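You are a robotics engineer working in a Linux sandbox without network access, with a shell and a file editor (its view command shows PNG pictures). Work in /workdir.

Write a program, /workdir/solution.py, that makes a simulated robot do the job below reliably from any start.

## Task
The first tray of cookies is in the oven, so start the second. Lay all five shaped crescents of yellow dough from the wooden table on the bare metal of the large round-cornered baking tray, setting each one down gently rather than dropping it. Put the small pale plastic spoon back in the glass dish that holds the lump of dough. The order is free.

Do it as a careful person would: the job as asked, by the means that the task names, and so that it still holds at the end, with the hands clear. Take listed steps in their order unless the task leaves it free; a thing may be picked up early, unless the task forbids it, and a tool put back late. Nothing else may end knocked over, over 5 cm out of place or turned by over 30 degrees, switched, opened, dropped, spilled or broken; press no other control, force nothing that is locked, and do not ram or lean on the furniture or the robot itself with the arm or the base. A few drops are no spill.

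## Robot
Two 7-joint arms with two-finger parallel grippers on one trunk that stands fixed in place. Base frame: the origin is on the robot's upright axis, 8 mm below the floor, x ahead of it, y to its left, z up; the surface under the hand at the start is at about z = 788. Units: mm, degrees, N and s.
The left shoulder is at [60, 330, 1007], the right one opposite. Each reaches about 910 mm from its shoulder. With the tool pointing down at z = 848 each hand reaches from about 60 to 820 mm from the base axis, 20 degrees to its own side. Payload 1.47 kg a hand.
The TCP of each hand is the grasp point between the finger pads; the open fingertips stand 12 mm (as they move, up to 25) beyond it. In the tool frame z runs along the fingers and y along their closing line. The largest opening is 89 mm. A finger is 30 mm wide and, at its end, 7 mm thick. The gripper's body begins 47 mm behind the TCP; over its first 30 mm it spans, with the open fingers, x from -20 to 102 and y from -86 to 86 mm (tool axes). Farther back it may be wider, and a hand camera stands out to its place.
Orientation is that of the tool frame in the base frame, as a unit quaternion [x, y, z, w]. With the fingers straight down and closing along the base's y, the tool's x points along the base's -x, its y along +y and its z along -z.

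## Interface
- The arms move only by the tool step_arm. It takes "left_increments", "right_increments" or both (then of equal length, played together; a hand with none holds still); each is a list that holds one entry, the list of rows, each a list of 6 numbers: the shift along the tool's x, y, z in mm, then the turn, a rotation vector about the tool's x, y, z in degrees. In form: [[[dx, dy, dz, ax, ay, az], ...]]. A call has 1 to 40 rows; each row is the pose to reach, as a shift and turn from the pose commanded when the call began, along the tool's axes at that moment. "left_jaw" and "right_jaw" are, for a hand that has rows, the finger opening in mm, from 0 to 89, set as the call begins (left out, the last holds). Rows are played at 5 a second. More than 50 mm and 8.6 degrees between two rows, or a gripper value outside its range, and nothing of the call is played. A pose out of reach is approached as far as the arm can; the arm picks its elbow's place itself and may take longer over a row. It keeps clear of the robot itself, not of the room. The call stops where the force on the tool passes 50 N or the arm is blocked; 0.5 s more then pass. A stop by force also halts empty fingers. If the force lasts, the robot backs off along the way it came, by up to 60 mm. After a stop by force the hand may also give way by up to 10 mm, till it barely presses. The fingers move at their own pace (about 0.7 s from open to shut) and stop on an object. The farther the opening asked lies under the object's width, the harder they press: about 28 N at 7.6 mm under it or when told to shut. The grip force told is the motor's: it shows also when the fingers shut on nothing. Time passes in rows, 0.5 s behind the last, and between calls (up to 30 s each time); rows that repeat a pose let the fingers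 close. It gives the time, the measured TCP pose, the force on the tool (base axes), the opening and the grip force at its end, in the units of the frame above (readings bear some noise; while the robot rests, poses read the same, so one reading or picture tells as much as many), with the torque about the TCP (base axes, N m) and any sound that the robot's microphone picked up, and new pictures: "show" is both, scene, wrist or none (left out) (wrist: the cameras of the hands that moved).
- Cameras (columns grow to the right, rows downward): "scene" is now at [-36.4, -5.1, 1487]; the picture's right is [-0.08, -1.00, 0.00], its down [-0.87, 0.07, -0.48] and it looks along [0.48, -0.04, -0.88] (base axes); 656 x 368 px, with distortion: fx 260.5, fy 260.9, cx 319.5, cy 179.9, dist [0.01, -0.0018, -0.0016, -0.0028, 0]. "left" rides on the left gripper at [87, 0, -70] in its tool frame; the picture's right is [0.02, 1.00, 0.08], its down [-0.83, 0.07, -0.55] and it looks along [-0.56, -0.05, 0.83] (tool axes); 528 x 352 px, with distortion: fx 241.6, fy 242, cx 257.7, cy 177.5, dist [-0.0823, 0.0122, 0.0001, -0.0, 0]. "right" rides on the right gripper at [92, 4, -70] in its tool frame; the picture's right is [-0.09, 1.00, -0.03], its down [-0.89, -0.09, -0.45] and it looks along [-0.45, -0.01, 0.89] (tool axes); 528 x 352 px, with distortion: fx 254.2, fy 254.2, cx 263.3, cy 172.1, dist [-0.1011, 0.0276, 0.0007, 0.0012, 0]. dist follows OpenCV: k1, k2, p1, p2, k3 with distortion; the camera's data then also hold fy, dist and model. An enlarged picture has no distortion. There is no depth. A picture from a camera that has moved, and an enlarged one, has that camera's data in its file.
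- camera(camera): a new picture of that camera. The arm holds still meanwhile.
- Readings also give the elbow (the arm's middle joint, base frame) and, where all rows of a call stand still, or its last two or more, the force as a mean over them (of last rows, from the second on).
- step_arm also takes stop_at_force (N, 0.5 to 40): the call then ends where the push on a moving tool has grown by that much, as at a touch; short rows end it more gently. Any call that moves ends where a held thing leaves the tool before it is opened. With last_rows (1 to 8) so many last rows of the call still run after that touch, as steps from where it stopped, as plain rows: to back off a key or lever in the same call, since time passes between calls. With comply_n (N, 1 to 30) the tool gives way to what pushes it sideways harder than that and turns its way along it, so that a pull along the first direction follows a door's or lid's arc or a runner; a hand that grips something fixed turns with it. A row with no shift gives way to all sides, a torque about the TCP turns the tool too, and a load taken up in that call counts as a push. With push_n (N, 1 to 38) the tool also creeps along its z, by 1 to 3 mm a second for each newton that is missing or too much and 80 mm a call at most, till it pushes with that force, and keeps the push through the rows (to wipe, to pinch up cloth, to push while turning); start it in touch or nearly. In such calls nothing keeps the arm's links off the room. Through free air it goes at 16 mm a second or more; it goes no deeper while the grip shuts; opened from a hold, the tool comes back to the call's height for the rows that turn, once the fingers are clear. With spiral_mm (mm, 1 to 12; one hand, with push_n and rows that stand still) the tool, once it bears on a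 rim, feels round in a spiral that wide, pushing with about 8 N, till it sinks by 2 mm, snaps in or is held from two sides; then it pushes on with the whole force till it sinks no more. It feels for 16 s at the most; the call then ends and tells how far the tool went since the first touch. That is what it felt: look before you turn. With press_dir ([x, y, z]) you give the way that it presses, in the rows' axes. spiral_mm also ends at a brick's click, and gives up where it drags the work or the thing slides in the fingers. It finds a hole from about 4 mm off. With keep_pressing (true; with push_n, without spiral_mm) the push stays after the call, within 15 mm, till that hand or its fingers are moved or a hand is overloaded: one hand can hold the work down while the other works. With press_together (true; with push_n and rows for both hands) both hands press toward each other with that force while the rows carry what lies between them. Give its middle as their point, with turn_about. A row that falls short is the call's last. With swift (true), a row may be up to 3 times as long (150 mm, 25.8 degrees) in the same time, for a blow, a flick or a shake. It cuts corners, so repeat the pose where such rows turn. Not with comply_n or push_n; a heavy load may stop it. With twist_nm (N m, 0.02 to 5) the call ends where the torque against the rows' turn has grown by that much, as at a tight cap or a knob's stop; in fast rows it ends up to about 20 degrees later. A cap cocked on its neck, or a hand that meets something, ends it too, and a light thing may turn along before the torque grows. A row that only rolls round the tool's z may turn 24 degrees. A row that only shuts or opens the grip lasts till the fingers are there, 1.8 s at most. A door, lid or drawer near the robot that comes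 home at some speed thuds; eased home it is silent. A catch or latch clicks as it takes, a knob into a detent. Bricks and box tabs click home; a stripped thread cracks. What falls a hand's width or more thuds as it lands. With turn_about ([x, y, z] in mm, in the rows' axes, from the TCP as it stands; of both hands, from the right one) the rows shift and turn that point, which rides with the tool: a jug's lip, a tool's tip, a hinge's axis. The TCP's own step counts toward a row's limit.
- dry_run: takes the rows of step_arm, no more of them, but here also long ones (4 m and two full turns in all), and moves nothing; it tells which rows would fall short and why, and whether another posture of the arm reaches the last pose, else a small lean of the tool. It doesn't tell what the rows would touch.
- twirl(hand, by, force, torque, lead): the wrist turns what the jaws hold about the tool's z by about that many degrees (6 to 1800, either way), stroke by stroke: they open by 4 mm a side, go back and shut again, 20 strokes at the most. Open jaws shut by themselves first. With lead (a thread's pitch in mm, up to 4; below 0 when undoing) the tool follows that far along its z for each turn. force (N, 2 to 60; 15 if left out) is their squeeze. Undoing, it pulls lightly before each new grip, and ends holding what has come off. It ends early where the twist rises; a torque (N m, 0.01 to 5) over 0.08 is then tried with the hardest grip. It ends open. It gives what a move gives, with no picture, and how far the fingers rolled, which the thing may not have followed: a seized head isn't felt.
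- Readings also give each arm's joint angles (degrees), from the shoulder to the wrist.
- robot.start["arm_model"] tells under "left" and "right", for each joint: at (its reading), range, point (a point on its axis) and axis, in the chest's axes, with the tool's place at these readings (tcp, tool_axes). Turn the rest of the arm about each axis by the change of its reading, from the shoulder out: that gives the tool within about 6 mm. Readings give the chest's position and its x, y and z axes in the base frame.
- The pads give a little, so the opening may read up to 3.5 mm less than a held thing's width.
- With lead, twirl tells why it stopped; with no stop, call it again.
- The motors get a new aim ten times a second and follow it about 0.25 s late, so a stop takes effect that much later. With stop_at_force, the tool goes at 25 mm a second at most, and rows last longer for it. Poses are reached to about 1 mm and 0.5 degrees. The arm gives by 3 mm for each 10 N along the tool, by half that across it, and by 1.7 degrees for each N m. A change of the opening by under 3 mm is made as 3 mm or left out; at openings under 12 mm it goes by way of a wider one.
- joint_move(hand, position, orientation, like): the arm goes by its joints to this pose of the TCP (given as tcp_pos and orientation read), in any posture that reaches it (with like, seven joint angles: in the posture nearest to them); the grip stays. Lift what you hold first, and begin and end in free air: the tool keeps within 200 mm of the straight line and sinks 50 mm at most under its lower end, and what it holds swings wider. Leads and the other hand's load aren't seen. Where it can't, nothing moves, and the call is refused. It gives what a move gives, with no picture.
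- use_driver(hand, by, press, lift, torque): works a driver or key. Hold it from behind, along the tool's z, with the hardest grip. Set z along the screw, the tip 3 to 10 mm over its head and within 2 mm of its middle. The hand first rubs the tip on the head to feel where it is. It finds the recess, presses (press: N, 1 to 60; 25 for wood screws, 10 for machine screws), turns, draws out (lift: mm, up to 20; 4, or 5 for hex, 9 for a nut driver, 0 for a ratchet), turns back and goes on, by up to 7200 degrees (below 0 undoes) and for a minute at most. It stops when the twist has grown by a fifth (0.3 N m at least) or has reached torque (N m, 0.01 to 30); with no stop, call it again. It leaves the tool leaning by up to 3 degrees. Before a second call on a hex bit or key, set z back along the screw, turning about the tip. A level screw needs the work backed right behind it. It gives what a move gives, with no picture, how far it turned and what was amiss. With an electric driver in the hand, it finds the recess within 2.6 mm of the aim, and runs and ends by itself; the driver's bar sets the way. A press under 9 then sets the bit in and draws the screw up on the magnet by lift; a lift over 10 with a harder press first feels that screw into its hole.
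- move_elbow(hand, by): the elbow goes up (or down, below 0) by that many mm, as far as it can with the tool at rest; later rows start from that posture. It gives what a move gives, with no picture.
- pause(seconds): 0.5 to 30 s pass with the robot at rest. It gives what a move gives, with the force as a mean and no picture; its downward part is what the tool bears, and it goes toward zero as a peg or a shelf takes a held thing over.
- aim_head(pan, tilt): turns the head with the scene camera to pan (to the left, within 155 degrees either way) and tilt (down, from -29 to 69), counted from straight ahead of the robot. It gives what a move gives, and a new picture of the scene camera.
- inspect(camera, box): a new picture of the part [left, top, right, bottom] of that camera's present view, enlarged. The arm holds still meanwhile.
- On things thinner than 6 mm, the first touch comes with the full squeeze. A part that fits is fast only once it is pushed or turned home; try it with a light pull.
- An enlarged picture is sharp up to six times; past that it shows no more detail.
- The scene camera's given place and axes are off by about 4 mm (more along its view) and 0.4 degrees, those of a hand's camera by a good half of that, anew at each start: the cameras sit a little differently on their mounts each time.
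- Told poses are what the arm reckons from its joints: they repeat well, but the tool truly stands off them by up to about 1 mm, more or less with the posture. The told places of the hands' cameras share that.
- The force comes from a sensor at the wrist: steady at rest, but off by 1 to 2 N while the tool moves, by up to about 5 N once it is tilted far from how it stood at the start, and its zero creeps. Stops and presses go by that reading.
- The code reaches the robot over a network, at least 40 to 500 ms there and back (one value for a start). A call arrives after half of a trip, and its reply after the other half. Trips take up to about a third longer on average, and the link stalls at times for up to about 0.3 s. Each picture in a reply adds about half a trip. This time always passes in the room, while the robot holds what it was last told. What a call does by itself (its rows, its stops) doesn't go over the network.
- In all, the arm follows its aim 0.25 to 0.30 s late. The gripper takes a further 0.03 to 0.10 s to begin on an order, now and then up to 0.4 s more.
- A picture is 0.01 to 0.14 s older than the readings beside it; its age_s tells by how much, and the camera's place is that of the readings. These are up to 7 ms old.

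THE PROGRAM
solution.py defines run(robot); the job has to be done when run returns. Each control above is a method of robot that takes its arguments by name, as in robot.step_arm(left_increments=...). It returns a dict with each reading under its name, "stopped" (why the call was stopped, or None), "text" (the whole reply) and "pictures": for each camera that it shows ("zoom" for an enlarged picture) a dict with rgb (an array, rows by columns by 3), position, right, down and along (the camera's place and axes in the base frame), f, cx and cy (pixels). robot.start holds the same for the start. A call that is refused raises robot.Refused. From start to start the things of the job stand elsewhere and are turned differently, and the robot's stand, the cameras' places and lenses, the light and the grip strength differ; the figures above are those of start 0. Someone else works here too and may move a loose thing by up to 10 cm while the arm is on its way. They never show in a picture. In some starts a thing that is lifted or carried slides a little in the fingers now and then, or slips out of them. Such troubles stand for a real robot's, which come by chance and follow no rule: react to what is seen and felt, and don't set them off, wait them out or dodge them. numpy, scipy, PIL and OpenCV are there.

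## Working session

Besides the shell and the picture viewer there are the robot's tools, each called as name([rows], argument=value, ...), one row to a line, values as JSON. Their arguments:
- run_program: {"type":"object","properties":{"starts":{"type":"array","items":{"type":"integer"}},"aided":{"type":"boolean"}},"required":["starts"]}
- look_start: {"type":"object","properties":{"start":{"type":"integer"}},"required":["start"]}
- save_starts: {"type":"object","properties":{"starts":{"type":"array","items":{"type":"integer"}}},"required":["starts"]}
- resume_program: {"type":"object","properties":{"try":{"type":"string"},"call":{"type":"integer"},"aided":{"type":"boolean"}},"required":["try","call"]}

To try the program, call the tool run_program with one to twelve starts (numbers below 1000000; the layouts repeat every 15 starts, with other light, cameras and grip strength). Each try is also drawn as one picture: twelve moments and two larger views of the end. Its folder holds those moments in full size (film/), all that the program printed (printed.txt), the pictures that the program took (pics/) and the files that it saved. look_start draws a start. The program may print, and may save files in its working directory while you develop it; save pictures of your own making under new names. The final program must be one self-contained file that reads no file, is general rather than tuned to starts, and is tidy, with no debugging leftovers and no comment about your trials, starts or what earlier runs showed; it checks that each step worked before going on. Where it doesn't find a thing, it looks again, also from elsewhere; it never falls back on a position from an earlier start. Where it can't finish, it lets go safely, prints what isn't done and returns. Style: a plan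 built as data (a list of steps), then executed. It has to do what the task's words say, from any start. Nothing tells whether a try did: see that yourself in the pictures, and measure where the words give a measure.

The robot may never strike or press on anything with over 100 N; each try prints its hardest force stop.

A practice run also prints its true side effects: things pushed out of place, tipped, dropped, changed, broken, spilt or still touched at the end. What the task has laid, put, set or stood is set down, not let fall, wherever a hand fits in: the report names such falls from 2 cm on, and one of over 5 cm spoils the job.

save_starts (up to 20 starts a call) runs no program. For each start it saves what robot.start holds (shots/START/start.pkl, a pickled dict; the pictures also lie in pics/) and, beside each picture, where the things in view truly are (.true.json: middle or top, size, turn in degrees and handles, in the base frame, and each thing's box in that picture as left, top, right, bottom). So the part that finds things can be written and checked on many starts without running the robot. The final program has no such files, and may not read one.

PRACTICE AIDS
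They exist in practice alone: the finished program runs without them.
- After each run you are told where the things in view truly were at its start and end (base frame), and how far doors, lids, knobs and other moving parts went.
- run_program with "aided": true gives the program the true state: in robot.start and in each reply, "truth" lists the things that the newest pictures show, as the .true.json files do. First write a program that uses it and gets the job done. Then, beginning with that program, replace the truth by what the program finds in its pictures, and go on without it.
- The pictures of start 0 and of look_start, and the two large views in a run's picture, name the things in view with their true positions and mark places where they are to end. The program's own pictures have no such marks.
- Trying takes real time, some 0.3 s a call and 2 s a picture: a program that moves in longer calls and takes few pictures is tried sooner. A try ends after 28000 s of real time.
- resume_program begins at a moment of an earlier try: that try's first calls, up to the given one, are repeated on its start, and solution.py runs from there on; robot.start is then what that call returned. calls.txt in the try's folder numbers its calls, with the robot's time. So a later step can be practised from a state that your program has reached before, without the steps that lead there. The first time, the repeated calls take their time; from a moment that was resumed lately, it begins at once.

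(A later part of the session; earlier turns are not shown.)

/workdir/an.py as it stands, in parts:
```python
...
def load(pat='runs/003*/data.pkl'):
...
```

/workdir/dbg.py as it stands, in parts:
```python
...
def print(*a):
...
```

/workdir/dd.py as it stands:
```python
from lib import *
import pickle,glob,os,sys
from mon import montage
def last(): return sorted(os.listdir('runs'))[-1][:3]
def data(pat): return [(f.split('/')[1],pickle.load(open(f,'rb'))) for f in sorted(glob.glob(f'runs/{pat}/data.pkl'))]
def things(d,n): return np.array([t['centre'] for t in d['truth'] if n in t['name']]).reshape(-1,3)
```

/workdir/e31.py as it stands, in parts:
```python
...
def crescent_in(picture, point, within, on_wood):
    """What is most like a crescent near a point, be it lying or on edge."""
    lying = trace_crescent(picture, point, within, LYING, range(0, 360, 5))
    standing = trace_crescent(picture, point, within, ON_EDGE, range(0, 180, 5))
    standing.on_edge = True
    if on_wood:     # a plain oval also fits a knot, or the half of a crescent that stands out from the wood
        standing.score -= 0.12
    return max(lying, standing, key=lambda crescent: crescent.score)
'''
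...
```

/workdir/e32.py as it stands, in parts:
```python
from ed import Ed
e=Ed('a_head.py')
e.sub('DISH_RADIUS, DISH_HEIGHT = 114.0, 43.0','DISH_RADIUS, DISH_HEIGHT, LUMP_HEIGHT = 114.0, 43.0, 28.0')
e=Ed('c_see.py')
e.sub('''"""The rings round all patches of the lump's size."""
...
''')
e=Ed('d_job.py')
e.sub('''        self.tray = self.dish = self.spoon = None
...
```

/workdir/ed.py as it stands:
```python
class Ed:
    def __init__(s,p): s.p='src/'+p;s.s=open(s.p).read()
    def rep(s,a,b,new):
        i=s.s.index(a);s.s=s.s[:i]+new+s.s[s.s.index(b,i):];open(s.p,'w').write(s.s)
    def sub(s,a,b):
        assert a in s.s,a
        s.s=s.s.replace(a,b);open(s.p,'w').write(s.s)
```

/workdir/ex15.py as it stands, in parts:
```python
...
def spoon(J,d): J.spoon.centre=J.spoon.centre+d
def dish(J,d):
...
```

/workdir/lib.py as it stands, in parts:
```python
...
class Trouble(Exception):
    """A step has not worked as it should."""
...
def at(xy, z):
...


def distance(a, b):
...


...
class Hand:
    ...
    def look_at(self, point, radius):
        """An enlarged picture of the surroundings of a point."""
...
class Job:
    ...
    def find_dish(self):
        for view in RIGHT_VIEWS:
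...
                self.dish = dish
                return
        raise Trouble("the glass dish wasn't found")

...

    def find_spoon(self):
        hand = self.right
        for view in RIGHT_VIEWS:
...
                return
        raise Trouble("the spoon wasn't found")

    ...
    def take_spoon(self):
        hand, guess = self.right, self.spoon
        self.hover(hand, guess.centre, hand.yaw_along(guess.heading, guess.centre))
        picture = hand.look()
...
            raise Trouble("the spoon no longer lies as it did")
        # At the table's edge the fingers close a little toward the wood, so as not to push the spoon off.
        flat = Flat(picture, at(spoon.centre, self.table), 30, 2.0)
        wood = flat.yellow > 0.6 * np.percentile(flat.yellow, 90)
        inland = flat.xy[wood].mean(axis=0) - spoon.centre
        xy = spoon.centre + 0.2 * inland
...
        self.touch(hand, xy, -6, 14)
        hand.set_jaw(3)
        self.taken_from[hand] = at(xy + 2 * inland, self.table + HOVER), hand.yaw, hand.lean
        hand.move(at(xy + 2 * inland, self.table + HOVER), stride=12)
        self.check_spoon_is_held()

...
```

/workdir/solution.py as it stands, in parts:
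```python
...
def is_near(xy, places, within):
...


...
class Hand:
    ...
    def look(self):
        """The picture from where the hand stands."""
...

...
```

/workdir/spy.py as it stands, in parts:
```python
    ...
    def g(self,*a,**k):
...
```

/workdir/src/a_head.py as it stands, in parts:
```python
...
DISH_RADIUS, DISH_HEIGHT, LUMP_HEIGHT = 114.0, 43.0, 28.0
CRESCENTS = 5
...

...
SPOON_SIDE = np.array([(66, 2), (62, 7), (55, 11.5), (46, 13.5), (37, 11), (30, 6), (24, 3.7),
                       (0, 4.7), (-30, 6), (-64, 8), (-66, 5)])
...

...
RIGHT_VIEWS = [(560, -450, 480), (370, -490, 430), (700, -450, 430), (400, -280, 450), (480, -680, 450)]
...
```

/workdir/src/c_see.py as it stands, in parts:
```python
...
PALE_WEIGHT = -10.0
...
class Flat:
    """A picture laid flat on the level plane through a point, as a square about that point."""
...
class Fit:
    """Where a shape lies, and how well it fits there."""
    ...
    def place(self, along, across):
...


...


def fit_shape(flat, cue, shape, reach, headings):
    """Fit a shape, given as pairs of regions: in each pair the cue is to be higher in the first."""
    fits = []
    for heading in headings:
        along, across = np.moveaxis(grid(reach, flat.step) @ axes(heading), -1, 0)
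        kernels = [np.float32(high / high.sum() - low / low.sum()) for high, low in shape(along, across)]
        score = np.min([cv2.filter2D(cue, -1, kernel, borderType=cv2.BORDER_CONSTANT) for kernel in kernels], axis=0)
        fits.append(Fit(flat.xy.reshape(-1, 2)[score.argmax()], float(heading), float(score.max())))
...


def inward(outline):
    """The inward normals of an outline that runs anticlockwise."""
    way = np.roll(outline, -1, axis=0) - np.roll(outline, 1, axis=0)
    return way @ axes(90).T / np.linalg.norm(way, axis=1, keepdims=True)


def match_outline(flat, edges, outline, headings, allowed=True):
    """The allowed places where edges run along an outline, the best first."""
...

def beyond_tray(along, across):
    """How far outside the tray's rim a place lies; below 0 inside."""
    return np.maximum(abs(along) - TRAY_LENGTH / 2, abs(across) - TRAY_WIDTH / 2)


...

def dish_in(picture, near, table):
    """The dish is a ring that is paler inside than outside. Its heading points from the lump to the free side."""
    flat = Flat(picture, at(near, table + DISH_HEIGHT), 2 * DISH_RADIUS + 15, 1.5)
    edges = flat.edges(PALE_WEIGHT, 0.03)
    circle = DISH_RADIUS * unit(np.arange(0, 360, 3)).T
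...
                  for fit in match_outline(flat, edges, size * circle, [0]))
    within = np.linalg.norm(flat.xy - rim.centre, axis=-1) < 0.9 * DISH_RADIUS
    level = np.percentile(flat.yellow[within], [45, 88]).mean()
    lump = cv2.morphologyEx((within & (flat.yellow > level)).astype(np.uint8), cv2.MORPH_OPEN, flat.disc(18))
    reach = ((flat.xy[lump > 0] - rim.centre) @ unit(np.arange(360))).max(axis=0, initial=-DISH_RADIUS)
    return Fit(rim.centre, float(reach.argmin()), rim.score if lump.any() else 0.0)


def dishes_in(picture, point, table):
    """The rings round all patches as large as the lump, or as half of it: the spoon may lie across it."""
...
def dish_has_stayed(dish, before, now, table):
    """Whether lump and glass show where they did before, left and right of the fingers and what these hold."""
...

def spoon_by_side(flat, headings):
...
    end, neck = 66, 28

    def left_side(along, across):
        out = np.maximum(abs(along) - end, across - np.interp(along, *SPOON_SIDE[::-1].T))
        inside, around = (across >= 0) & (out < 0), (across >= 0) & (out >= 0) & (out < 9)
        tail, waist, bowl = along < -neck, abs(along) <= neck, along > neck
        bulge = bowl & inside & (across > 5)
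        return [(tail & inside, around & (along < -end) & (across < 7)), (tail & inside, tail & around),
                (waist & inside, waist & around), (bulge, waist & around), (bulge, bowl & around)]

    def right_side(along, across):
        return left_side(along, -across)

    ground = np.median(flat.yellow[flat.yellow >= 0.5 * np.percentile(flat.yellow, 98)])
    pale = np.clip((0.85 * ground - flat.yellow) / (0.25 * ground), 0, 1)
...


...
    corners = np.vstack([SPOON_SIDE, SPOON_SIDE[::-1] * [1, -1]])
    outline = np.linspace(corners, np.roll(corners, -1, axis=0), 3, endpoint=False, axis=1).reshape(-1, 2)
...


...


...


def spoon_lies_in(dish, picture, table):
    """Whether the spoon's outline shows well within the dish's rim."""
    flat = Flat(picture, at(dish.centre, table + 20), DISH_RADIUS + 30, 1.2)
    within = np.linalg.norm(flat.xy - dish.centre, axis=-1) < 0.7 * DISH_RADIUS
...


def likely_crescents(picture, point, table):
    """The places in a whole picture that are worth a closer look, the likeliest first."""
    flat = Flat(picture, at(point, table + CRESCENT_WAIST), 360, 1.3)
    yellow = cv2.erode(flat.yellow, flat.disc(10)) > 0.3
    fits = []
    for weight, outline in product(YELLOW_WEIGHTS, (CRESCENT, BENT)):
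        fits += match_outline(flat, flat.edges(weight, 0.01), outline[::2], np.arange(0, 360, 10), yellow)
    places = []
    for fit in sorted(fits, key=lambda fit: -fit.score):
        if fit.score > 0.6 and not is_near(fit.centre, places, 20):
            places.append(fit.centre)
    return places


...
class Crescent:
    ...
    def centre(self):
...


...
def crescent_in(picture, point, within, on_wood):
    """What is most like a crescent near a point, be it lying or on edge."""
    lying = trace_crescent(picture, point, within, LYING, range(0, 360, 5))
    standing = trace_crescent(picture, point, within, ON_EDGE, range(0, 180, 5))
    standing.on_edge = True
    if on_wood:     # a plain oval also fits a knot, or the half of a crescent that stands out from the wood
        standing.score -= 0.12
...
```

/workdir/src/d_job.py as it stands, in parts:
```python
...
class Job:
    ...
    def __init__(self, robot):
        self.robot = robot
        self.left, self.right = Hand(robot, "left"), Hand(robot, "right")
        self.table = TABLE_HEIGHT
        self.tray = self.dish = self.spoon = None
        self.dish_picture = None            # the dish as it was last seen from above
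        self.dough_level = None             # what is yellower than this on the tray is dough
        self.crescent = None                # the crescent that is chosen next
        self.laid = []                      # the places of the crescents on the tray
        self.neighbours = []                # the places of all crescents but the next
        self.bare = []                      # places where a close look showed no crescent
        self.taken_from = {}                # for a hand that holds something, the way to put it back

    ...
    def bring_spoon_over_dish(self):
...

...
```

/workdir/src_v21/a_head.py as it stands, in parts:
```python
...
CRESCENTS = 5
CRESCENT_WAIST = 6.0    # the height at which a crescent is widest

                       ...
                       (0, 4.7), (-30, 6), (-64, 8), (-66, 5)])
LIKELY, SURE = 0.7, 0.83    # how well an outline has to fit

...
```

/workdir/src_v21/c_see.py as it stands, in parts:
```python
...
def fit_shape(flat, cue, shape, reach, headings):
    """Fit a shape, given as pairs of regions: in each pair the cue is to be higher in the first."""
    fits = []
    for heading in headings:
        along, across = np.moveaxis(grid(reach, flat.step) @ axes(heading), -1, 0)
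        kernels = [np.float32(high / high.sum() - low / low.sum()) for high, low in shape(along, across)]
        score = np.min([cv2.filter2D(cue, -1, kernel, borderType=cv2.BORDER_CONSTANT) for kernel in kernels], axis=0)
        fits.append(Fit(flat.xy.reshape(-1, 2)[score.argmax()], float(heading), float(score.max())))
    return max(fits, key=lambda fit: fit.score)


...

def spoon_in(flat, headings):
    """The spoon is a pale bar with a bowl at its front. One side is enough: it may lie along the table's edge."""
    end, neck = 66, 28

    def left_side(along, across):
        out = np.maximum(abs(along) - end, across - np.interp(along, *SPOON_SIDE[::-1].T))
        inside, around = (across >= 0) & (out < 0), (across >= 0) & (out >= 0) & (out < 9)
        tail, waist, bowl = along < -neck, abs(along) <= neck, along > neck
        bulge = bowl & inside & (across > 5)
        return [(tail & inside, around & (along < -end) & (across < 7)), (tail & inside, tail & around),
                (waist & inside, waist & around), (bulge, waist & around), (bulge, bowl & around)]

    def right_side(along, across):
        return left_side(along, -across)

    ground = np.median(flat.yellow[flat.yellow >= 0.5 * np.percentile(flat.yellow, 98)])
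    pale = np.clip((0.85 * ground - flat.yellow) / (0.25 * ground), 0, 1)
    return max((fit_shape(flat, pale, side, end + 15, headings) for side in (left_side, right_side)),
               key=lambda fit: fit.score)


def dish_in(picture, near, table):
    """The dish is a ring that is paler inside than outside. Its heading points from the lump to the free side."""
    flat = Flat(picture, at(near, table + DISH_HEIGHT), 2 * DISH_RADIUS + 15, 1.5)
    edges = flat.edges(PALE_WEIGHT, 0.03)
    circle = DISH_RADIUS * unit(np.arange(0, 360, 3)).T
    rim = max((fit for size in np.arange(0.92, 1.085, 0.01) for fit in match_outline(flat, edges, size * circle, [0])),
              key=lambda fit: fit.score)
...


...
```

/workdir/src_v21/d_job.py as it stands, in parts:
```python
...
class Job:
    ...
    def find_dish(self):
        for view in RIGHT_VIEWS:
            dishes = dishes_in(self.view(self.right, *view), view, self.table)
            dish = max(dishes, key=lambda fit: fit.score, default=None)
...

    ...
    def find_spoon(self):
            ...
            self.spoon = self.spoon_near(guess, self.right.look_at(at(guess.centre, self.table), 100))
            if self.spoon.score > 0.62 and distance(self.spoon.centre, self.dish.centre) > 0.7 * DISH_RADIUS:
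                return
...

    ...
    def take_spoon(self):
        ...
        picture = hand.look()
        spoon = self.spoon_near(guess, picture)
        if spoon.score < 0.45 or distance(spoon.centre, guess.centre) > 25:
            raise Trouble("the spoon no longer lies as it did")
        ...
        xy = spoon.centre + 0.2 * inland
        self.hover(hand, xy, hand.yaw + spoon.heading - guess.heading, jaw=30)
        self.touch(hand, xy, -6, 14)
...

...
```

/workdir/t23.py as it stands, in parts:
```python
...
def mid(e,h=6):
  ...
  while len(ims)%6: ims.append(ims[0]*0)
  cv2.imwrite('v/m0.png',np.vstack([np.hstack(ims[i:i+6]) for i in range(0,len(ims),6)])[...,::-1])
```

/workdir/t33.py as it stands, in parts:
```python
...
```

```bash
cd /workdir && grep -n "spoons_in\|def spoon_in\|def best_of" src/*.py; cat > e33.py <<'E'
from ed import Ed
e=Ed('c_see.py')
e.sub('''def fit_shape(flat''','''def best_of(fits):
    return max(fits, key=lambda fit: fit.score, default=Fit(np.zeros(2), 0.0, 0.0))


def fit_shape(flat''')
e.sub("    return max(fits, key=lambda fit: fit.score)\n","    return best_of(fits)\n")
i=e.s.index('def spoon_in(');j=e.s.index('def dish_in(');side=e.s[i:j];e.sub(side,'')
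i=e.s.index('def inward(');j=e.s.index('def spoon_lies_in(');match=e.s[i:j];e.sub(match,'')
e.sub('def beyond_tray(',match+'def beyond_tray(')
side=side.replace('def spoon_in(','def spoon_by_side(').replace('''"""The spoon is a pale bar with a bowl at its front. One side is enough: it may lie along the table's edge."""''','''"""A spoon along the table's edge shows one side only: a pale bar with a bowl at its front, against wood."""''')
side=side[:side.index('    return max((fit_shape')]+'''    return best_of(fit_shape(flat, pale, side, end + 15, headings) for side in (left_side, right_side))


'''
e.rep('def spoon_lies_in(','def likely_crescents',side+'''def spoon_by_outline(flat, headings, allowed=True):
    corners = np.vstack([SPOON_SIDE, SPOON_SIDE[::-1] * [1, -1]])
    outline = np.linspace(corners, np.roll(corners, -1, axis=0), 3, endpoint=False, axis=1).reshape(-1, 2)
    edges = flat.edges(PALE_WEIGHT, 0.1)
    return best_of(fit for size in (0.94, 1.0, 1.06)
                   for fit in match_outline(flat, edges, size * outline, headings, allowed))


def spoons_in(flat, headings):
    return [spoon_by_outline(flat, headings), spoon_by_side(flat, headings)]


def spoon_near(guess, picture, table):
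    """What is most like the spoon about a guess, either way round, in a closer picture."""
    flat = Flat(picture, at(guess.centre, table + SPOON_WAIST), 100, 1.0)
    fits = spoons_in(flat, guess.heading + np.r_[-10:11:2, 170:191:2])
    return best_of(fit for fit in fits if distance(fit.centre, guess.centre) < 25)


def spoon_lies_in(dish, picture, table):
    """Whether the spoon's outline shows well within the dish's rim."""
    flat = Flat(picture, at(dish.centre, table + 20), DISH_RADIUS + 30, 1.2)
    within = np.linalg.norm(flat.xy - dish.centre, axis=-1) < 0.7 * DISH_RADIUS
    return spoon_by_outline(flat, np.arange(0, 360, 2), within).score > 0.78


''')
e.rep('    rim = max((fit','    within = np.linalg.norm(flat.xy - rim','''    rim = best_of(fit for size in np.arange(0.92, 1.085, 0.01)
                  for fit in match_outline(flat, edges, size * circle, [0]))
''')
e.sub('return max(lying, standing, key=lambda crescent: crescent.score)','return best_of([lying, standing])')
e=Ed('a_head.py')
e.sub('CRESCENT_WAIST = 6.0    # the height at which a crescent is widest','CRESCENT_WAIST, SPOON_WAIST = 6.0, 4.0      # the heights at which they are widest')
e.sub("LIKELY, SURE = 0.7, 0.83    # how well an outline has to fit","LIKELY, SURE = 0.7, 0.83    # how well a crescent's outline has to fit\nSPOON_FIT = 0.62")
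e=Ed('d_job.py')
e.rep('            dishes = dishes_in','                self.dish = dish','''            dish = best_of(dishes_in(self.view(self.right, *view), view, self.table))
            if dish.score > 0.42:
''')
e.rep('    def spoon_near','''        raise Trouble("the spoon wasn't''','''    def find_spoon(self):
        hand = self.right
        for view in RIGHT_VIEWS:
            flat = Flat(self.view(hand, *view), at(view, self.table + SPOON_WAIST), 400, 2.5)
            self.spoon = best_of(spoon_near(guess, hand.look_at(at(guess.centre, self.table), 100), self.table)
                                 for guess in spoons_in(flat, np.arange(0, 360, 4))
                                 if distance(guess.centre, self.dish.centre) > 0.7 * DISH_RADIUS)
            if self.spoon.score > SPOON_FIT:
                return
''')
e.sub('''        spoon = self.spoon_near(guess, picture)
        if spoon.score < 0.45 or distance(spoon.centre, guess.centre) > 25:''','''        spoon = spoon_near(guess, picture, self.table)
        if spoon.score < 0.9 * SPOON_FIT:''')
e.sub('hand.yaw + spoon.heading - guess.heading, jaw=30','hand.yaw + (spoon.heading - guess.heading + 90) % 180 - 90, jaw=30')
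E
python e33.py && sh build.sh && awk 'length>120' lib.py
cat > t35.py <<'E'
from t23 import *
import time
from multiprocessing import Pool
def far(a):
    n,s,p,z0=a;t=time.time();F=Flat(p,at(p['position'],z0+4),400,2.5);G=spoons_in(F,np.arange(0,360,4));t=time.time()-t
    o=[f"{g.score:.2f}{'' if distance(g.centre,s[1].centre)<15 else 'X'}" for g in G]
    z=best_of(spoon_near(g,s[2],z0) for g in G if distance(g.centre,s[1].centre)<40);h=spoon_near(z,s[3],z0)
    return n[1:3]+'/'+n[9:],*o,f"z{z.score:.2f} h{h.score:.2f}"
if __name__=='__main__':
    cv2.setNumThreads(1)
    C={s[0]:s for s in pickle.load(open('spoons.pkl','rb'))[::-1]};W=[]
    for n,D in data('017_*')+data('021_*')+data('023_*')+data('029_*'):
        if n not in C: continue
        e=[e for e in D if 'find_spoon' in e['stack'] and not e['zoom']][0]
        W.append((n,C[n],e['p'],e['z0']))
    for r in Pool(2).map(far,W): print(*r,end='; ')
E
sed -i 's/spoon_in(/spoon_by_side(/g' t33.py; python t33.py '029_*' '023_*' '021_*' '017_*' >/dev/null; python t35.py
```

```text
src/c_see.py:89:def spoon_in(flat, headings):
17/15 0.96 0.82 z0.98 h0.96; 17/17 0.95 0.81 z0.99 h0.97; 17/18 0.95 0.86 z0.98 h0.96; 17/19 0.76 0.72 z0.85 h0.85; 17/20 0.94 0.76 z0.98 h0.97; 17/21 0.95 0.80 z0.96 h0.96; 17/22 0.60X 0.80 z0.85 h0.62; 21/15 0.96 0.80 z0.98 h0.97; 21/16 0.94 0.78 z0.97 h0.97; 21/21 0.95 0.79 z0.96 h0.96; 21/23 0.94 0.74 z0.97 h0.97; 21/24 0.60X 0.51X z0.00 h0.00; 21/25 0.94 0.80 z0.98 h0.98; 23/60 0.92 0.79 z0.98 h0.96; 23/62 0.94 0.84 z0.97 h0.97; 23/63 0.95 0.84 z0.98 h0.95; 23/64 0.79 0.78 z0.83 h0.85; 23/65 0.95 0.83 z0.98 h0.97; 23/67 0.60X 0.85 z0.89 h0.71; 23/71 0.74 0.56X z0.96 h0.90; 23/72 0.80 0.63X z0.94 h0.87; 23/73 0.93 0.63 z0.92 h0.95; 23/74 0.94 0.66 z0.98 h0.97; 29/1 0.94 0.82 z0.97 h0.97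; 29/12 0.80 0.58X z0.79 h0.83; 29/65 0.95 0.84 z0.98 h0.97; 29/9 0.65 0.51X z0.97 h0.98; /workdir/lib.py:411: RuntimeWarning: invalid value encountered in divide
  pale = np.clip((0.85 * ground - flat.yellow) / (0.25 * ground), 0, 1)
```

```bash
cd /workdir && python - <<'E'
from ed import Ed
e=Ed('d_job.py')
e.sub('spoon.score < 0.9 * SPOON_FIT','spoon.score < 0.45')
e.sub('self.spoon.score > SPOON_FIT','self.spoon.score > 0.62')
e.sub("# the crescent that is chosen next","# the chosen crescent")
e.sub("all crescents but the next","all crescents but the chosen one")
Ed('a_head.py').sub('\nSPOON_FIT = 0.62','')
E
sh build.sh final; awk 'length>120' solution.py; wc -l solution.py
python - <<'E'
import ast,re,collections
s=open('/workdir/solution.py').read();t=ast.parse(s)
names=set()
for n in ast.walk(t):
    if isinstance(n,(ast.FunctionDef,ast.ClassDef)): names.add(n.name)
    if isinstance(n,ast.Name) and isinstance(n.ctx,ast.Store): names.add(n.id)
    if isinstance(n,ast.Attribute) and isinstance(n.ctx,ast.Store): names.add(n.attr)
    if isinstance(n,ast.alias): names.add(n.asname or n.name)
print('unused:',[n for n in names if len(re.findall(r'\b'+n+r'\b',s))<2])
E
sed -n '/    # The spoon\./,$p' solution.py
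```

```text
899 solution.py
unused: []
    # The spoon.

    def find_dish(self):
        for view in RIGHT_VIEWS:
            dish = best_of(dishes_in(self.view(self.right, *view), view, self.table))
            if dish.score > 0.42:
                self.dish = dish
                return
        raise Trouble("the glass dish wasn't found")

    def spoon_is_in_dish(self):
        self.withdraw()
        self.find_dish()
        self.right.aim_down(at(self.dish.centre - [50, 0], self.table + 420))
        self.dish_picture = self.right.look_at(at(self.dish.centre, self.table + DISH_HEIGHT), DISH_RADIUS + 25)
        return spoon_lies_in(self.dish, self.dish_picture, self.table)

    def find_spoon(self):
        hand = self.right
        for view in RIGHT_VIEWS:
            flat = Flat(self.view(hand, *view), at(view, self.table + SPOON_WAIST), 400, 2.5)
            self.spoon = best_of(spoon_near(guess, hand.look_at(at(guess.centre, self.table), 100), self.table)
                                 for guess in spoons_in(flat, np.arange(0, 360, 4))
                                 if distance(guess.centre, self.dish.centre) > 0.7 * DISH_RADIUS)
            if self.spoon.score > 0.62:
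                return
        raise Trouble("the spoon wasn't found")

    def check_spoon_is_held(self):
        if not 5.5 < self.right.opening < 30:
            self.let_go(self.right)
            raise Trouble("the spoon isn't between the fingers")

    def take_spoon(self):
        hand, guess = self.right, self.spoon
        self.hover(hand, guess.centre, hand.yaw_along(guess.heading, guess.centre))
        picture = hand.look()
        spoon = spoon_near(guess, picture, self.table)
        if spoon.score < 0.45:
            raise Trouble("the spoon no longer lies as it did")
        # At the table's edge the fingers close a little toward the wood, so as not to push the spoon off.
        flat = Flat(picture, at(spoon.centre, self.table), 30, 2.0)
        wood = flat.yellow > 0.6 * np.percentile(flat.yellow, 90)
        inland = flat.xy[wood].mean(axis=0) - spoon.centre
        xy = spoon.centre + 0.2 * inland
        self.hover(hand, xy, hand.yaw + (spoon.heading - guess.heading + 90) % 180 - 90, jaw=30)
        self.touch(hand, xy, -6, 14)
        hand.set_jaw(3)
        self.taken_from[hand] = at(xy + 2 * inland, self.table + HOVER), hand.yaw, hand.lean
        hand.move(at(xy + 2 * inland, self.table + HOVER), stride=12)
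        self.check_spoon_is_held()

    def bring_spoon_over_dish(self):
        hand, xy = self.right, self.dish.place(48, 0)
        self.hover(hand, xy, hand.yaw_along(self.dish.heading + 90, xy), stride=25)
        self.check_spoon_is_held()
        if not dish_has_stayed(self.dish, self.dish_picture, hand.look(), self.table):
            raise Trouble("the dish no longer stands where it did")

    def lay_spoon(self):
        self.touch(self.right, self.right.tip, 2, DISH_HEIGHT - 3)
        self.let_go(self.right)


# ---------------------------------------------------------------- the plan

@dataclass
class Step:
    name: str
    actions: list                       # each raises Trouble where it sees that it hasn't worked
    check: Optional[Callable] = None    # a look at the outcome; a step without one is done by its actions
    needs: tuple = ()
    tries: int = 6
    done: bool = False


def make_plan(job):
    height = Step("find the tray and feel how high it stands", [job.withdraw, job.find_tray, job.feel_table_height])
    camera = Step("true up the left hand's camera", [job.choose_crescent, job.true_up_camera], needs=(height,))
    crescents = []
    for number in range(1, CRESCENTS + 1):
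        crescents.append(Step(f"lay crescent {number} on the tray",
                              [job.choose_crescent, job.draw_near, job.lay_flat, job.draw_from_rim, job.take_crescent,
                               job.bring_crescent_over_tray, job.lay_crescent],
                              lambda number=number: job.count_laid() >= number, needs=(height, *crescents)))
    flat = Step("see that the crescents lie flat", [job.lay_flat], job.all_lie_flat, needs=tuple(crescents), tries=3)
    spoon = Step("put the spoon in the glass dish",
                 [job.find_spoon, job.take_spoon, job.bring_spoon_over_dish, job.lay_spoon],
                 job.spoon_is_in_dish, needs=(height,))
    return [height, camera, *crescents, flat, spoon]


def carry_out(step, job):
    """Work at a step till it is seen to be done. Tells whether it is."""
    for _ in range(step.tries):
        try:
            if step.check() if step.check else step.done:
                return True
            for action in step.actions:
                action()
            if step.check and not step.check():
                raise Trouble("a look shows that it isn't done yet")
            return True
        except (Trouble, job.robot.Refused) as trouble:
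            print(f"{step.name}: {trouble}")
            with suppress(job.robot.Refused):
                job.withdraw()
    return False


def run(robot):
    job = Job(robot)
    plan = make_plan(job)
    # The second pass sees that all still holds, and takes up what was left.
    for step in plan + plan:
        step.done = all(needed.done for needed in step.needs) and carry_out(step, job)
    job.withdraw()
    left_undone = [step.name for step in plan if not step.done]
    print("Not done: " + "; ".join(left_undone) if left_undone else "All done.")
```

```bash
cd /workdir && cat > t36.py <<'E'
from t23 import *
from multiprocessing import Pool
def far(a):
    n,p,z0,dz=a;F=Flat(p,at(p['position'],z0+4),400,2.5);c=mid(dz,43)
    G=[spoon_near(g,p,z0) for g in spoons_in(F,np.arange(0,360,4)) if distance(g.centre,c)>80]
    b=best_of(G)
    fl=Flat(dz['p'],at(c,z0+20),144,1.2);s=spoon_by_outline(fl,np.arange(0,360,2),np.linalg.norm(fl.xy-c[:2],axis=-1)<80)
    return f"{n[9:]} in{s.score:.2f} false{b.score:.2f}"+(f"{b.centre.round()}" if b.score>.58 else '')
if __name__=='__main__':
    cv2.setNumThreads(1);W=[]
    for n,D in data('021_*')+data('023_*')+data('029_*'):
        e=[e for e in D if 'find_dish' in e['stack']][-1];dz=[e for e in D if 'spoon_is_in_dish' in e['stack'] and e['zoom']][-1]
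        W.append((n,e['p'],e['z0'],dz))
    print('; '.join(Pool(2).map(far,W)))
E
python t36.py
```

```text
15 in0.95 false0.52; 16 in0.79 false0.57; 21 in0.95 false0.00; 23 in0.95 false0.00; 24 in0.96 false0.00; 25 in0.95 false0.56; 60 in0.95 false0.48; 62 in0.96 false0.00; 63 in0.90 false0.00; 64 in0.92 false0.56; 65 in0.93 false0.58; 67 in0.95 false0.56; 71 in0.96 false0.25; 72 in0.94 false0.63[ 601. -779.]; 73 in0.89 false0.00; 74 in0.86 false0.57; 1 in0.90 false0.53; 12 in0.95 false0.57; 65 in0.93 false0.54; 9 in0.94 false0.55
```

```bash
cd /workdir && cat > t37.py <<'E'
from t23 import *
from multiprocessing import Pool
def f(a):
    n,dz=a;c=dish_in(dz['p'],mid(dz,43)[:2],dz['z0']).centre
    fl=Flat(dz['p'],at(c,dz['z0']+20),144,1.2);s=spoon_by_outline(fl,np.arange(0,360,2),np.linalg.norm(fl.xy-c[:2],axis=-1)<80)
    im=np.ascontiguousarray(np.uint8(fl.rgb));o=np.vstack([SPOON_SIDE,SPOON_SIDE[::-1]*[1,-1]])
    for q in o: cv2.circle(im,tuple(int(v) for v in (s.place(*q)-fl.xy[0,0])/1.2),1,(255,0,0),-1)
    cv2.putText(im,f"{n[9:]} {s.score:.2f}",(2,12),0,.45,(0,255,255),1)
    return float(s.score),im
if __name__=='__main__':
    cv2.setNumThreads(1);A=[];B=[]
    for n,D in sum((data(r+'_*') for r in ('017','021','023','027','029')),[]):
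        Z=[e for e in D if 'spoon_is_in_dish' in e['stack'] and e['zoom']]
        A.append((n,Z[0]))
        if n!='017_start16': B.append((n,Z[-1]))
    P=Pool(2);A=sorted(P.map(f,A),key=lambda r:-r[0]);B=sorted(P.map(f,B),key=lambda r:r[0])
    print(len(A),[round(a[0],2) for a in A[:8]],[round(a[0],2) for a in B[:8]])
    cv2.imwrite('v/m0.png',np.hstack([r[1] for r in A[:2]+B[:4]])[...,::-1])
E
python t37.py
```

```text
33 [0.66, 0.65, 0.64, 0.63, 0.61, 0.61, 0.61, 0.6] [0.79, 0.85, 0.89, 0.89, 0.9, 0.9, 0.9, 0.92]
```

View /workdir/v/m0.png

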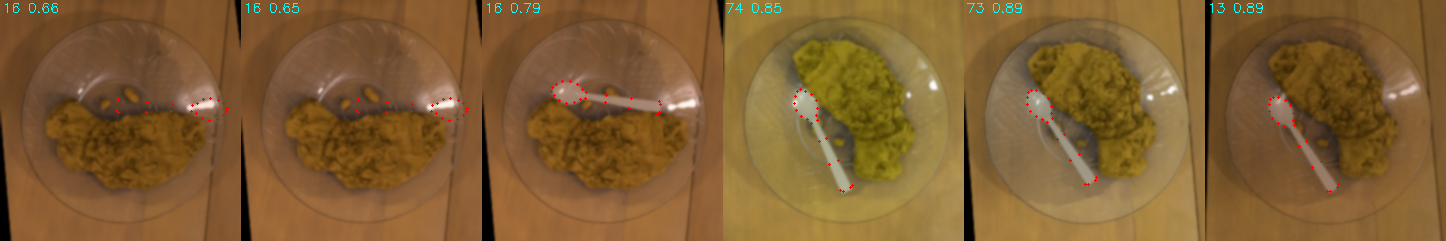

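```bash
cd /workdir && python - <<'E'
from ed import Ed
e=Ed('c_see.py')
e.sub('''def spoon_lies_in(dish, picture, table):
    """Whether the spoon's outline shows well within the dish's rim."""''','''def spoon_within(dish, picture, table):
    """What is most like the spoon well within the dish's rim."""''')
e.sub('np.arange(0, 360, 2), within).score > 0.78','np.arange(0, 360, 2), within)')
e=Ed('d_job.py')
e.sub('''        return spoon_lies_in(self.dish, self.dish_picture, self.table)
''','''        # Glare on the glass is somewhat like a spoon, so one that hasn't been handled yet has to fit surely.
        return spoon_within(self.dish, self.dish_picture, self.table).score > (LIKELY if self.spoon else SURE)
''')
e.sub('''            self.spoon = best_of(spoon_near(guess, hand.look_at(at(guess.centre, self.table), 100), self.table)
                                 for guess in spoons_in(flat, np.arange(0, 360, 4))
                                 if distance(guess.centre, self.dish.centre) > 0.7 * DISH_RADIUS)
            if self.spoon.score > 0.62:
''','''            spoon = best_of(spoon_near(guess, hand.look_at(at(guess.centre, self.table), 100), self.table)
                            for guess in spoons_in(flat, np.arange(0, 360, 4))
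                            if distance(guess.centre, self.dish.centre) > 0.7 * DISH_RADIUS)
            if spoon.score > LIKELY:
                self.spoon = spoon
''')
e.sub('''        self.taken_from = {} ''','''        self.doubted = []                   # places from which the dish has seemed to be gone
        self.taken_from = {} ''')
e.sub('''    def bring_spoon_over_dish(self):
''','''    def bring_spoon_over_dish(self):
        """Go over the dish's free side and see that it is still there. No place is doubted twice."""
''')
e.sub('''        if not dish_has_stayed(self.dish, self.dish_picture, hand.look(), self.table):
''','''        found_again = is_near(self.dish.centre, self.doubted, 15)
        if not found_again and not dish_has_stayed(self.dish, self.dish_picture, hand.look(), self.table):
            self.doubted.append(self.dish.centre)
''')
Ed('a_head.py').sub("how well a crescent's outline has to fit","how well an outline has to fit")
E
sh build.sh final; awk 'length>120' solution.py; md5sum solution.py; cp solution.py final_a.py
```

```text
797d9ba4d6dfc93ad5d2c20aef2b4603  solution.py
```

run_program(starts=[301,306,307,308,309,310,312,304])

```text
start 301: the program ran to its end; ended at 659 s after 375 calls; force stops 0; side effects: none; picture: runs/030_start301/film.png
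truly, at the start (base frame, mm): dough crescent middle [576.0, 409.0, 785.0]; round-cornered baking tray middle [613.0, 21.0, 794.0], turned 98.0 degrees; dough crescent middle [528.0, 388.0, 785.0]; dough crescent middle [455.0, 261.0, 785.0]; dough crescent middle [710.0, 428.0, 785.0]; dough crescent middle [472.0, 375.0, 785.0]; plastic spoon middle [416.0, -414.0, 781.0], turned -32.0 degrees; glass dish middle [748.0, -378.0, 801.0], turned 77.0 degrees
truly, at the end (base frame, mm): dough crescent middle [635.0, 88.0, 788.0]; round-cornered baking tray middle [613.0, 21.0, 794.0], turned 98.0 degrees; dough crescent middle [699.0, 96.0, 788.0]; dough crescent middle [506.0, 76.0, 789.0]; dough crescent middle [559.0, 111.0, 789.0]; dough crescent middle [463.0, 57.0, 789.0]; plastic spoon middle [757.0, -409.0, 794.0], turned 4.0 degrees; glass dish middle [748.0, -378.0, 801.0], turned 77.0 degrees; mixer speed slider middle [731.0, -609.0, 933.0], slid to 0.0 (shut 0.0, open 24.0); hand mixer middle [703.0, -615.0, 854.0], turned -80.0 degrees; dough bit middle [731.0, -399.0, 788.0]; dough lump middle [748.0, -353.0, 799.0]; dough bit middle [763.0, -410.0, 789.0]
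truly, parts that move: mixer speed slider slides from 0 (shut) to 24 (open) mm: 0 at the start, 0 to 0 on the way, 0 at the end; left mixer spindle turns from 0 (shut) to 360 (open) degrees: 0 at the start, 0 to 0 on the way, 0 at the end
lay crescent 2 on the tray: the crescent has stayed on the table
lay crescent 2 on the tray: the crescent has stayed on the table
see that the crescents lie flat: a look shows that it isn't done yet
see that the crescents lie flat: a look shows that it isn't done yet
see that the crescents lie flat: a look shows that it isn't done yet
see that the crescents lie flat: a look shows that it isn't done yet
see that the crescents lie flat: a look shows that it isn't done yet
see that the crescents lie flat: a look shows that it isn't done yet
Not done: see that the crescents lie flat

start 306: the program ran to its end; ended at 395 s after 249 calls; force stops 0; side effects: none; picture: runs/030_start306/film.png
truly, at the start (base frame, mm): dough crescent middle [278.0, 282.0, 788.0]; round-cornered baking tray middle [567.0, -32.0, 797.0], turned -95.0 degrees; dough crescent middle [414.0, 237.0, 788.0]; dough crescent middle [763.0, 222.0, 788.0]; dough crescent middle [808.0, 346.0, 788.0]; dough crescent middle [347.0, 229.0, 788.0]; plastic spoon middle [413.0, -561.0, 784.0], turned 29.0 degrees; glass dish middle [658.0, -446.0, 804.0], turned -14.0 degrees
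truly, at the end (base frame, mm): dough crescent middle [532.0, 33.0, 791.0]; round-cornered baking tray middle [567.0, -32.0, 797.0], turned -95.0 degrees; dough crescent middle [647.0, 24.0, 791.0]; dough crescent middle [583.0, 28.0, 791.0]; dough crescent middle [389.0, 8.0, 791.0]; dough crescent middle [467.0, 38.0, 791.0]; plastic spoon middle [625.0, -453.0, 797.0], turned -82.0 degrees; glass dish middle [658.0, -446.0, 804.0], turned -14.0 degrees; mixer speed slider middle [634.0, -689.0, 936.0], slid to 0.0 (shut 0.0, open 24.0); dough bit middle [626.0, -461.0, 792.0]; dough bit middle [638.0, -429.0, 791.0]; dough lump middle [683.0, -447.0, 802.0]; hand mixer middle [605.0, -691.0, 857.0], turned -88.0 degrees
truly, parts that move: mixer speed slider slides from 0 (shut) to 24 (open) mm: 0 at the start, 0 to 0 on the way, 0 at the end
All done.

start 307: the program ran to its end; ended at 632 s after 359 calls; force stops 0; side effects: none; picture: runs/030_start307/film.png
truly, at the start (base frame, mm): dough crescent middle [680.0, 340.0, 790.0]; round-cornered baking tray middle [606.0, -12.0, 799.0], turned 97.0 degrees; dough crescent middle [749.0, 313.0, 790.0]; dough crescent middle [423.0, 295.0, 789.0]; dough crescent middle [578.0, 393.0, 790.0]; dough crescent middle [312.0, 332.0, 790.0]; plastic spoon middle [331.0, -486.0, 786.0], turned -85.0 degrees; glass dish middle [575.0, -383.0, 806.0], turned -87.0 degrees
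truly, at the end (base frame, mm): dough crescent middle [690.0, 64.0, 793.0]; round-cornered baking tray middle [606.0, -12.0, 799.0], turned 97.0 degrees; dough crescent middle [496.0, 38.0, 793.0]; dough crescent middle [624.0, 53.0, 792.0]; dough crescent middle [477.0, 53.0, 794.0]; dough crescent middle [560.0, 24.0, 793.0]; plastic spoon middle [568.0, -355.0, 798.0], turned 21.0 degrees; glass dish middle [575.0, -383.0, 806.0], turned -87.0 degrees; dough lump middle [582.0, -407.0, 804.0]; mixer speed slider middle [757.0, -623.0, 938.0], slid to 0.0 (shut 0.0, open 24.0); dough bit middle [553.0, -356.0, 794.0]; dough bit middle [587.0, -358.0, 793.0]; hand mixer middle [728.0, -628.0, 859.0], turned -82.0 degrees
truly, parts that move: mixer speed slider slides from 0 (shut) to 24 (open) mm: 0 at the start, 0 to 0 on the way, 0 at the end
lay crescent 1 on the tray: the crescent has stayed on the table
see that the crescents lie flat: a look shows that it isn't done yet
see that the crescents lie flat: a look shows that it isn't done yet
see that the crescents lie flat: a look shows that it isn't done yet
see that the crescents lie flat: a look shows that it isn't done yet
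All done.

start 308: the program ran to its end; ended at 480 s after 248 calls; force stops 0; side effects: none; picture: runs/030_start308/film.png
truly, at the start (base frame, mm): dough crescent middle [466.0, 245.0, 778.0]; round-cornered baking tray middle [637.0, -123.0, 788.0], turned -90.0 degrees; dough crescent middle [585.0, 166.0, 778.0]; dough crescent middle [790.0, 165.0, 778.0]; dough crescent middle [787.0, 216.0, 778.0]; dough crescent middle [445.0, 183.0, 778.0]; plastic spoon middle [400.0, -514.0, 775.0], turned 50.0 degrees; glass dish middle [649.0, -491.0, 794.0], turned 16.0 degrees
truly, at the end (base frame, mm): dough crescent middle [544.0, -66.0, 781.0]; round-cornered baking tray middle [637.0, -123.0, 788.0], turned -90.0 degrees; dough crescent middle [605.0, -63.0, 781.0]; dough crescent middle [474.0, -131.0, 781.0]; dough crescent middle [482.0, -65.0, 781.0]; dough crescent middle [544.0, -135.0, 781.0]; plastic spoon middle [628.0, -510.0, 786.0], turned -52.0 degrees; glass dish middle [649.0, -491.0, 794.0], turned 16.0 degrees; dough bit middle [623.0, -486.0, 782.0]; dough lump middle [671.0, -479.0, 792.0]; dough bit middle [628.0, -519.0, 783.0]; mixer speed slider middle [679.0, -785.0, 927.0], slid to 0.0 (shut 0.0, open 24.0)
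truly, parts that move: mixer speed slider slides from 0 (shut) to 24 (open) mm: 0 at the start, 0 to 0 on the way, 0 at the end
All done.

start 309: the program ran to its end; ended at 655 s after 391 calls; force stops 0; side effects: none; picture: runs/030_start309/film.png
truly, at the start (base frame, mm): dough crescent middle [525.0, 248.0, 788.0]; round-cornered baking tray middle [596.0, -155.0, 797.0], turned -92.0 degrees; dough crescent middle [626.0, 170.0, 788.0]; dough crescent middle [812.0, 116.0, 788.0]; dough crescent middle [666.0, 84.0, 788.0]; dough crescent middle [354.0, 193.0, 788.0]; plastic spoon middle [335.0, -653.0, 784.0], turned 92.0 degrees; glass dish middle [560.0, -520.0, 804.0], turned -101.0 degrees; dough bit middle [545.0, -488.0, 792.0]; dough bit middle [577.0, -499.0, 791.0]; dough lump middle [561.0, -545.0, 802.0]
truly, at the end (base frame, mm): dough crescent middle [561.0, -91.0, 791.0]; round-cornered baking tray middle [596.0, -155.0, 797.0], turned -92.0 degrees; dough crescent middle [595.0, -142.0, 792.0]; dough crescent middle [497.0, -157.0, 791.0]; dough crescent middle [501.0, -91.0, 791.0]; dough crescent middle [431.0, -85.0, 791.0]; plastic spoon middle [553.0, -493.0, 796.0], turned -170.0 degrees; glass dish middle [560.0, -520.0, 804.0], turned -101.0 degrees; dough bit middle [545.0, -488.0, 792.0]; dough lump middle [561.0, -545.0, 802.0]; dough bit middle [577.0, -499.0, 791.0]; mixer speed slider middle [612.0, -818.0, 936.0], slid to 0.0 (shut 0.0, open 24.0)
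truly, parts that move: mixer speed slider slides from 0 (shut) to 24 (open) mm: 0 at the start, 0 to 0 on the way, 0 at the end
lay crescent 1 on the tray: the crescent has stayed on the table
see that the crescents lie flat: a look shows that it isn't done yet
see that the crescents lie flat: a look shows that it isn't done yet
see that the crescents lie flat: a look shows that it isn't done yet
see that the crescents lie flat: a look shows that it isn't done yet
see that the crescents lie flat: a look shows that it isn't done yet
see that the crescents lie flat: a look shows that it isn't done yet
Not done: see that the crescents lie flat

start 310: the program ran to its end; ended at 748 s after 411 calls; force stops 0; side effects: none; picture: runs/030_start310/film.png
truly, at the start (base frame, mm): dough crescent middle [360.0, 337.0, 794.0]; round-cornered baking tray middle [567.0, 30.0, 803.0], turned 95.0 degrees; dough crescent middle [544.0, 288.0, 794.0]; dough crescent middle [592.0, 338.0, 793.0]; dough crescent middle [733.0, 360.0, 794.0]; dough crescent middle [483.0, 390.0, 794.0]; plastic spoon middle [328.0, -541.0, 790.0], turned -68.0 degrees; glass dish middle [567.0, -366.0, 810.0], turned -66.0 degrees; dough bit middle [536.0, -349.0, 798.0]; dough bit middle [568.0, -339.0, 797.0]
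truly, at the end (base frame, mm): dough crescent middle [652.0, 100.0, 797.0]; round-cornered baking tray middle [567.0, 30.0, 803.0], turned 95.0 degrees; dough crescent middle [592.0, 89.0, 797.0]; dough crescent middle [460.0, 35.0, 798.0]; dough crescent middle [443.0, 98.0, 798.0]; dough crescent middle [527.0, 87.0, 797.0]; plastic spoon middle [543.0, -341.0, 803.0], turned 48.0 degrees; glass dish middle [567.0, -366.0, 810.0], turned -66.0 degrees; mixer speed slider middle [714.0, -606.0, 942.0], slid to 0.0 (shut 0.0, open 24.0); dough lump middle [582.0, -386.0, 808.0]; dough bit middle [536.0, -349.0, 798.0]; dough bit middle [568.0, -339.0, 797.0]; hand mixer middle [686.0, -612.0, 863.0], turned -79.0 degrees
truly, parts that move: mixer speed slider slides from 0 (shut) to 24 (open) mm: 0 at the start, 0 to 0 on the way, 0 at the end
lay crescent 4 on the tray: the crescent has stayed on the table
see that the crescents lie flat: the left hand didn't get to [413.  70.]: stopped in row 3 (left hand): the held thing left the tool; the commanded pose is now the measured one
see that the crescents lie flat: a look shows that it isn't done yet
see that the crescents lie flat: a look shows that it isn't done yet
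see that the crescents lie flat: a look shows that it isn't done yet
see that the crescents lie flat: a look shows that it isn't done yet
see that the crescents lie flat: a look shows that it isn't done yet
Not done: see that the crescents lie flat

start 312: the program ran to its end; ended at 410 s after 222 calls; force stops 0; side effects: none; picture: runs/030_start312/film.png
truly, at the start (base frame, mm): dough crescent middle [307.0, 320.0, 786.0]; round-cornered baking tray middle [600.0, -26.0, 795.0], turned -83.0 degrees; dough crescent middle [720.0, 263.0, 786.0]; dough crescent middle [533.0, 345.0, 786.0]; dough crescent middle [525.0, 270.0, 786.0]; dough crescent middle [258.0, 229.0, 786.0]; plastic spoon middle [339.0, -330.0, 782.0], turned -1.0 degrees; glass dish middle [618.0, -466.0, 802.0], turned -64.0 degrees
truly, at the end (base frame, mm): dough crescent middle [437.0, 13.0, 789.0]; round-cornered baking tray middle [600.0, -26.0, 795.0], turned -83.0 degrees; dough crescent middle [501.0, 21.0, 789.0]; dough crescent middle [631.0, 37.0, 789.0]; dough crescent middle [688.0, 46.0, 789.0]; dough crescent middle [558.0, 32.0, 789.0]; plastic spoon middle [594.0, -435.0, 797.0], turned 47.0 degrees; glass dish middle [618.0, -466.0, 802.0], turned -64.0 degrees; dough bit middle [587.0, -450.0, 790.0]; mixer speed slider middle [721.0, -677.0, 934.0], slid to 0.0 (shut 0.0, open 24.0); dough lump middle [634.0, -485.0, 800.0]; dough bit middle [619.0, -439.0, 789.0]; hand mixer middle [692.0, -682.0, 855.0], turned -82.0 degrees
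truly, parts that move: mixer speed slider slides from 0 (shut) to 24 (open) mm: 0 at the start, 0 to 0 on the way, 0 at the end
All done.

start 304: the program ran to its end; ended at 1269 s after 688 calls; force stops 0; side effects: none; picture: runs/030_start304/film.png
truly, at the start (base frame, mm): dough crescent middle [536.0, 338.0, 778.0]; round-cornered baking tray middle [467.0, -20.0, 788.0], turned -84.0 degrees; dough crescent middle [659.0, 301.0, 778.0]; dough crescent middle [602.0, 314.0, 778.0]; dough crescent middle [437.0, 321.0, 778.0]; dough crescent middle [264.0, 331.0, 778.0]; plastic spoon middle [221.0, -521.0, 775.0], turned 69.0 degrees; glass dish middle [549.0, -471.0, 794.0], turned -124.0 degrees
truly, at the end (base frame, mm): dough crescent middle [348.0, 27.0, 781.0]; round-cornered baking tray middle [447.0, -26.0, 788.0], turned -82.0 degrees; dough crescent middle [433.0, 38.0, 781.0]; dough crescent middle [162.0, -18.0, 787.0]; dough crescent middle [269.0, 21.0, 782.0]; dough crescent middle [214.0, 5.0, 781.0]; plastic spoon middle [553.0, -444.0, 786.0], turned 167.0 degrees; glass dish middle [549.0, -471.0, 794.0], turned -124.0 degrees; mixer speed slider middle [610.0, -704.0, 927.0], slid to 0.0 (shut 0.0, open 24.0); dough lump middle [540.0, -494.0, 792.0]; dough bit middle [547.0, -436.0, 783.0]; dough bit middle [573.0, -458.0, 782.0]; hand mixer middle [581.0, -706.0, 848.0], turned -88.0 degrees
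truly, parts that move: mixer speed slider slides from 0 (shut) to 24 (open) mm: 0 at the start, 0 to 0 on the way, 0 at the end
lay crescent 3 on the tray: the crescent has stayed on the table
lay crescent 3 on the tray: a look shows that it isn't done yet
lay crescent 5 on the tray: the left hand didn't get to [167.  12.]: stopped in row 3 (left hand): the force on the tool changed by as much as was asked; the commanded pose now lies on the row's line, as far along as the tool got
lay crescent 5 on the tray: the crescent no longer lies as it did
lay crescent 5 on the tray: the crescent no longer lies as it did
lay crescent 5 on the tray: the crescent no longer lies as it did
lay crescent 5 on the tray: the crescent no longer lies as it did
see that the crescents lie flat: a look shows that it isn't done yet
see that the crescents lie flat: the crescent no longer lies as it did
see that the crescents lie flat: the left hand didn't get to [150.   0.]: stopped in row 4 (left hand): the force on the tool changed by as much as was asked; the commanded pose now lies on the row's line, as far along as the tool got
see that the crescents lie flat: the left hand didn't get to [157.   4.]: stopped in row 4 (left hand): the force on the tool changed by as much as was asked; the commanded pose now lies on the row's line, as far along as the tool got
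Not done: see that the crescents lie flat
```

```bash
cd /workdir && for d in runs/030_*; do echo "$d: $(cut -c1-200 $d/printed.txt | uniq -c | head -8)"; done
```

```text
runs/030_start301:       2 lay crescent 2 on the tray: the crescent has stayed on the table
      6 see that the crescents lie flat: a look shows that it isn't done yet
      1 Not done: see that the crescents lie flat
runs/030_start304:       1 lay crescent 3 on the tray: the crescent has stayed on the table
      1 lay crescent 3 on the tray: a look shows that it isn't done yet
      1 lay crescent 5 on the tray: the left hand didn't get to [167.  12.]: stopped in row 3 (left hand): the force on the tool changed by as much as was asked; the commanded pose now lies on the row's line,
      4 lay crescent 5 on the tray: the crescent no longer lies as it did
      1 see that the crescents lie flat: a look shows that it isn't done yet
      1 see that the crescents lie flat: the crescent no longer lies as it did
      1 see that the crescents lie flat: the left hand didn't get to [150.   0.]: stopped in row 4 (left hand): the force on the tool changed by as much as was asked; the commanded pose now lies on the row's 
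      1 see that the crescents lie flat: the left hand didn't get to [157.   4.]: stopped in row 4 (left hand): the force on the tool changed by as much as was asked; the commanded pose now lies on the row's 
runs/030_start306:       1 All done.
runs/030_start307:       1 lay crescent 1 on the tray: the crescent has stayed on the table
      4 see that the crescents lie flat: a look shows that it isn't done yet
      1 All done.
runs/030_start308:       1 All done.
runs/030_start309:       1 lay crescent 1 on the tray: the crescent has stayed on the table
      6 see that the crescents lie flat: a look shows that it isn't done yet
      1 Not done: see that the crescents lie flat
runs/030_start310:       1 lay crescent 4 on the tray: the crescent has stayed on the table
      1 see that the crescents lie flat: the left hand didn't get to [413.  70.]: stopped in row 3 (left hand): the held thing left the tool; the commanded pose is now the measured one
      5 see that the crescents lie flat: a look shows that it isn't done yet
      1 Not done: see that the crescents lie flat
runs/030_start312:       1 All done.
```

```bash
cd /workdir && ls runs/030_start301/pics | head -40 | tr '\n' ' '; ls runs/030_start301/pics | wc -l; cat runs/030_start301/pics/$(ls runs/030_start301/pics | grep zoom.json | head -1) | tr -d ' \n' | cut -c1-600
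```

```text
000_left.json 000_left.png 000_right.json 000_right.png 000_scene.json 000_scene.png 005_scene.json 005_scene.png 014_left.json 014_left.png 018_zoom.json 018_zoom.png 021_zoom.json 021_zoom.png 024_zoom.json 024_zoom.png 026_left.json 026_left.png 030_left.json 030_left.png 032_zoom.json 032_zoom.png 035_zoom.json 035_zoom.png 044_zoom.json 044_zoom.png 047_left.json 047_left.png 049_left.json 049_left.png 058_left.json 058_left.png 060_left.json 060_left.png 063_left.json 063_left.png 065_zoom.json 065_zoom.png 068_zoom.json 068_zoom.png 220
{"position":[530.9,393.5,1118.5],"right":[0.0392,-0.9992,0.0103],"down":[-0.9928,-0.0377,0.1137],"along":[-0.1132,-0.0147,-0.9935],"f":1266.0,"cx":277.0,"cy":334.5,"age_s":0.024}
```

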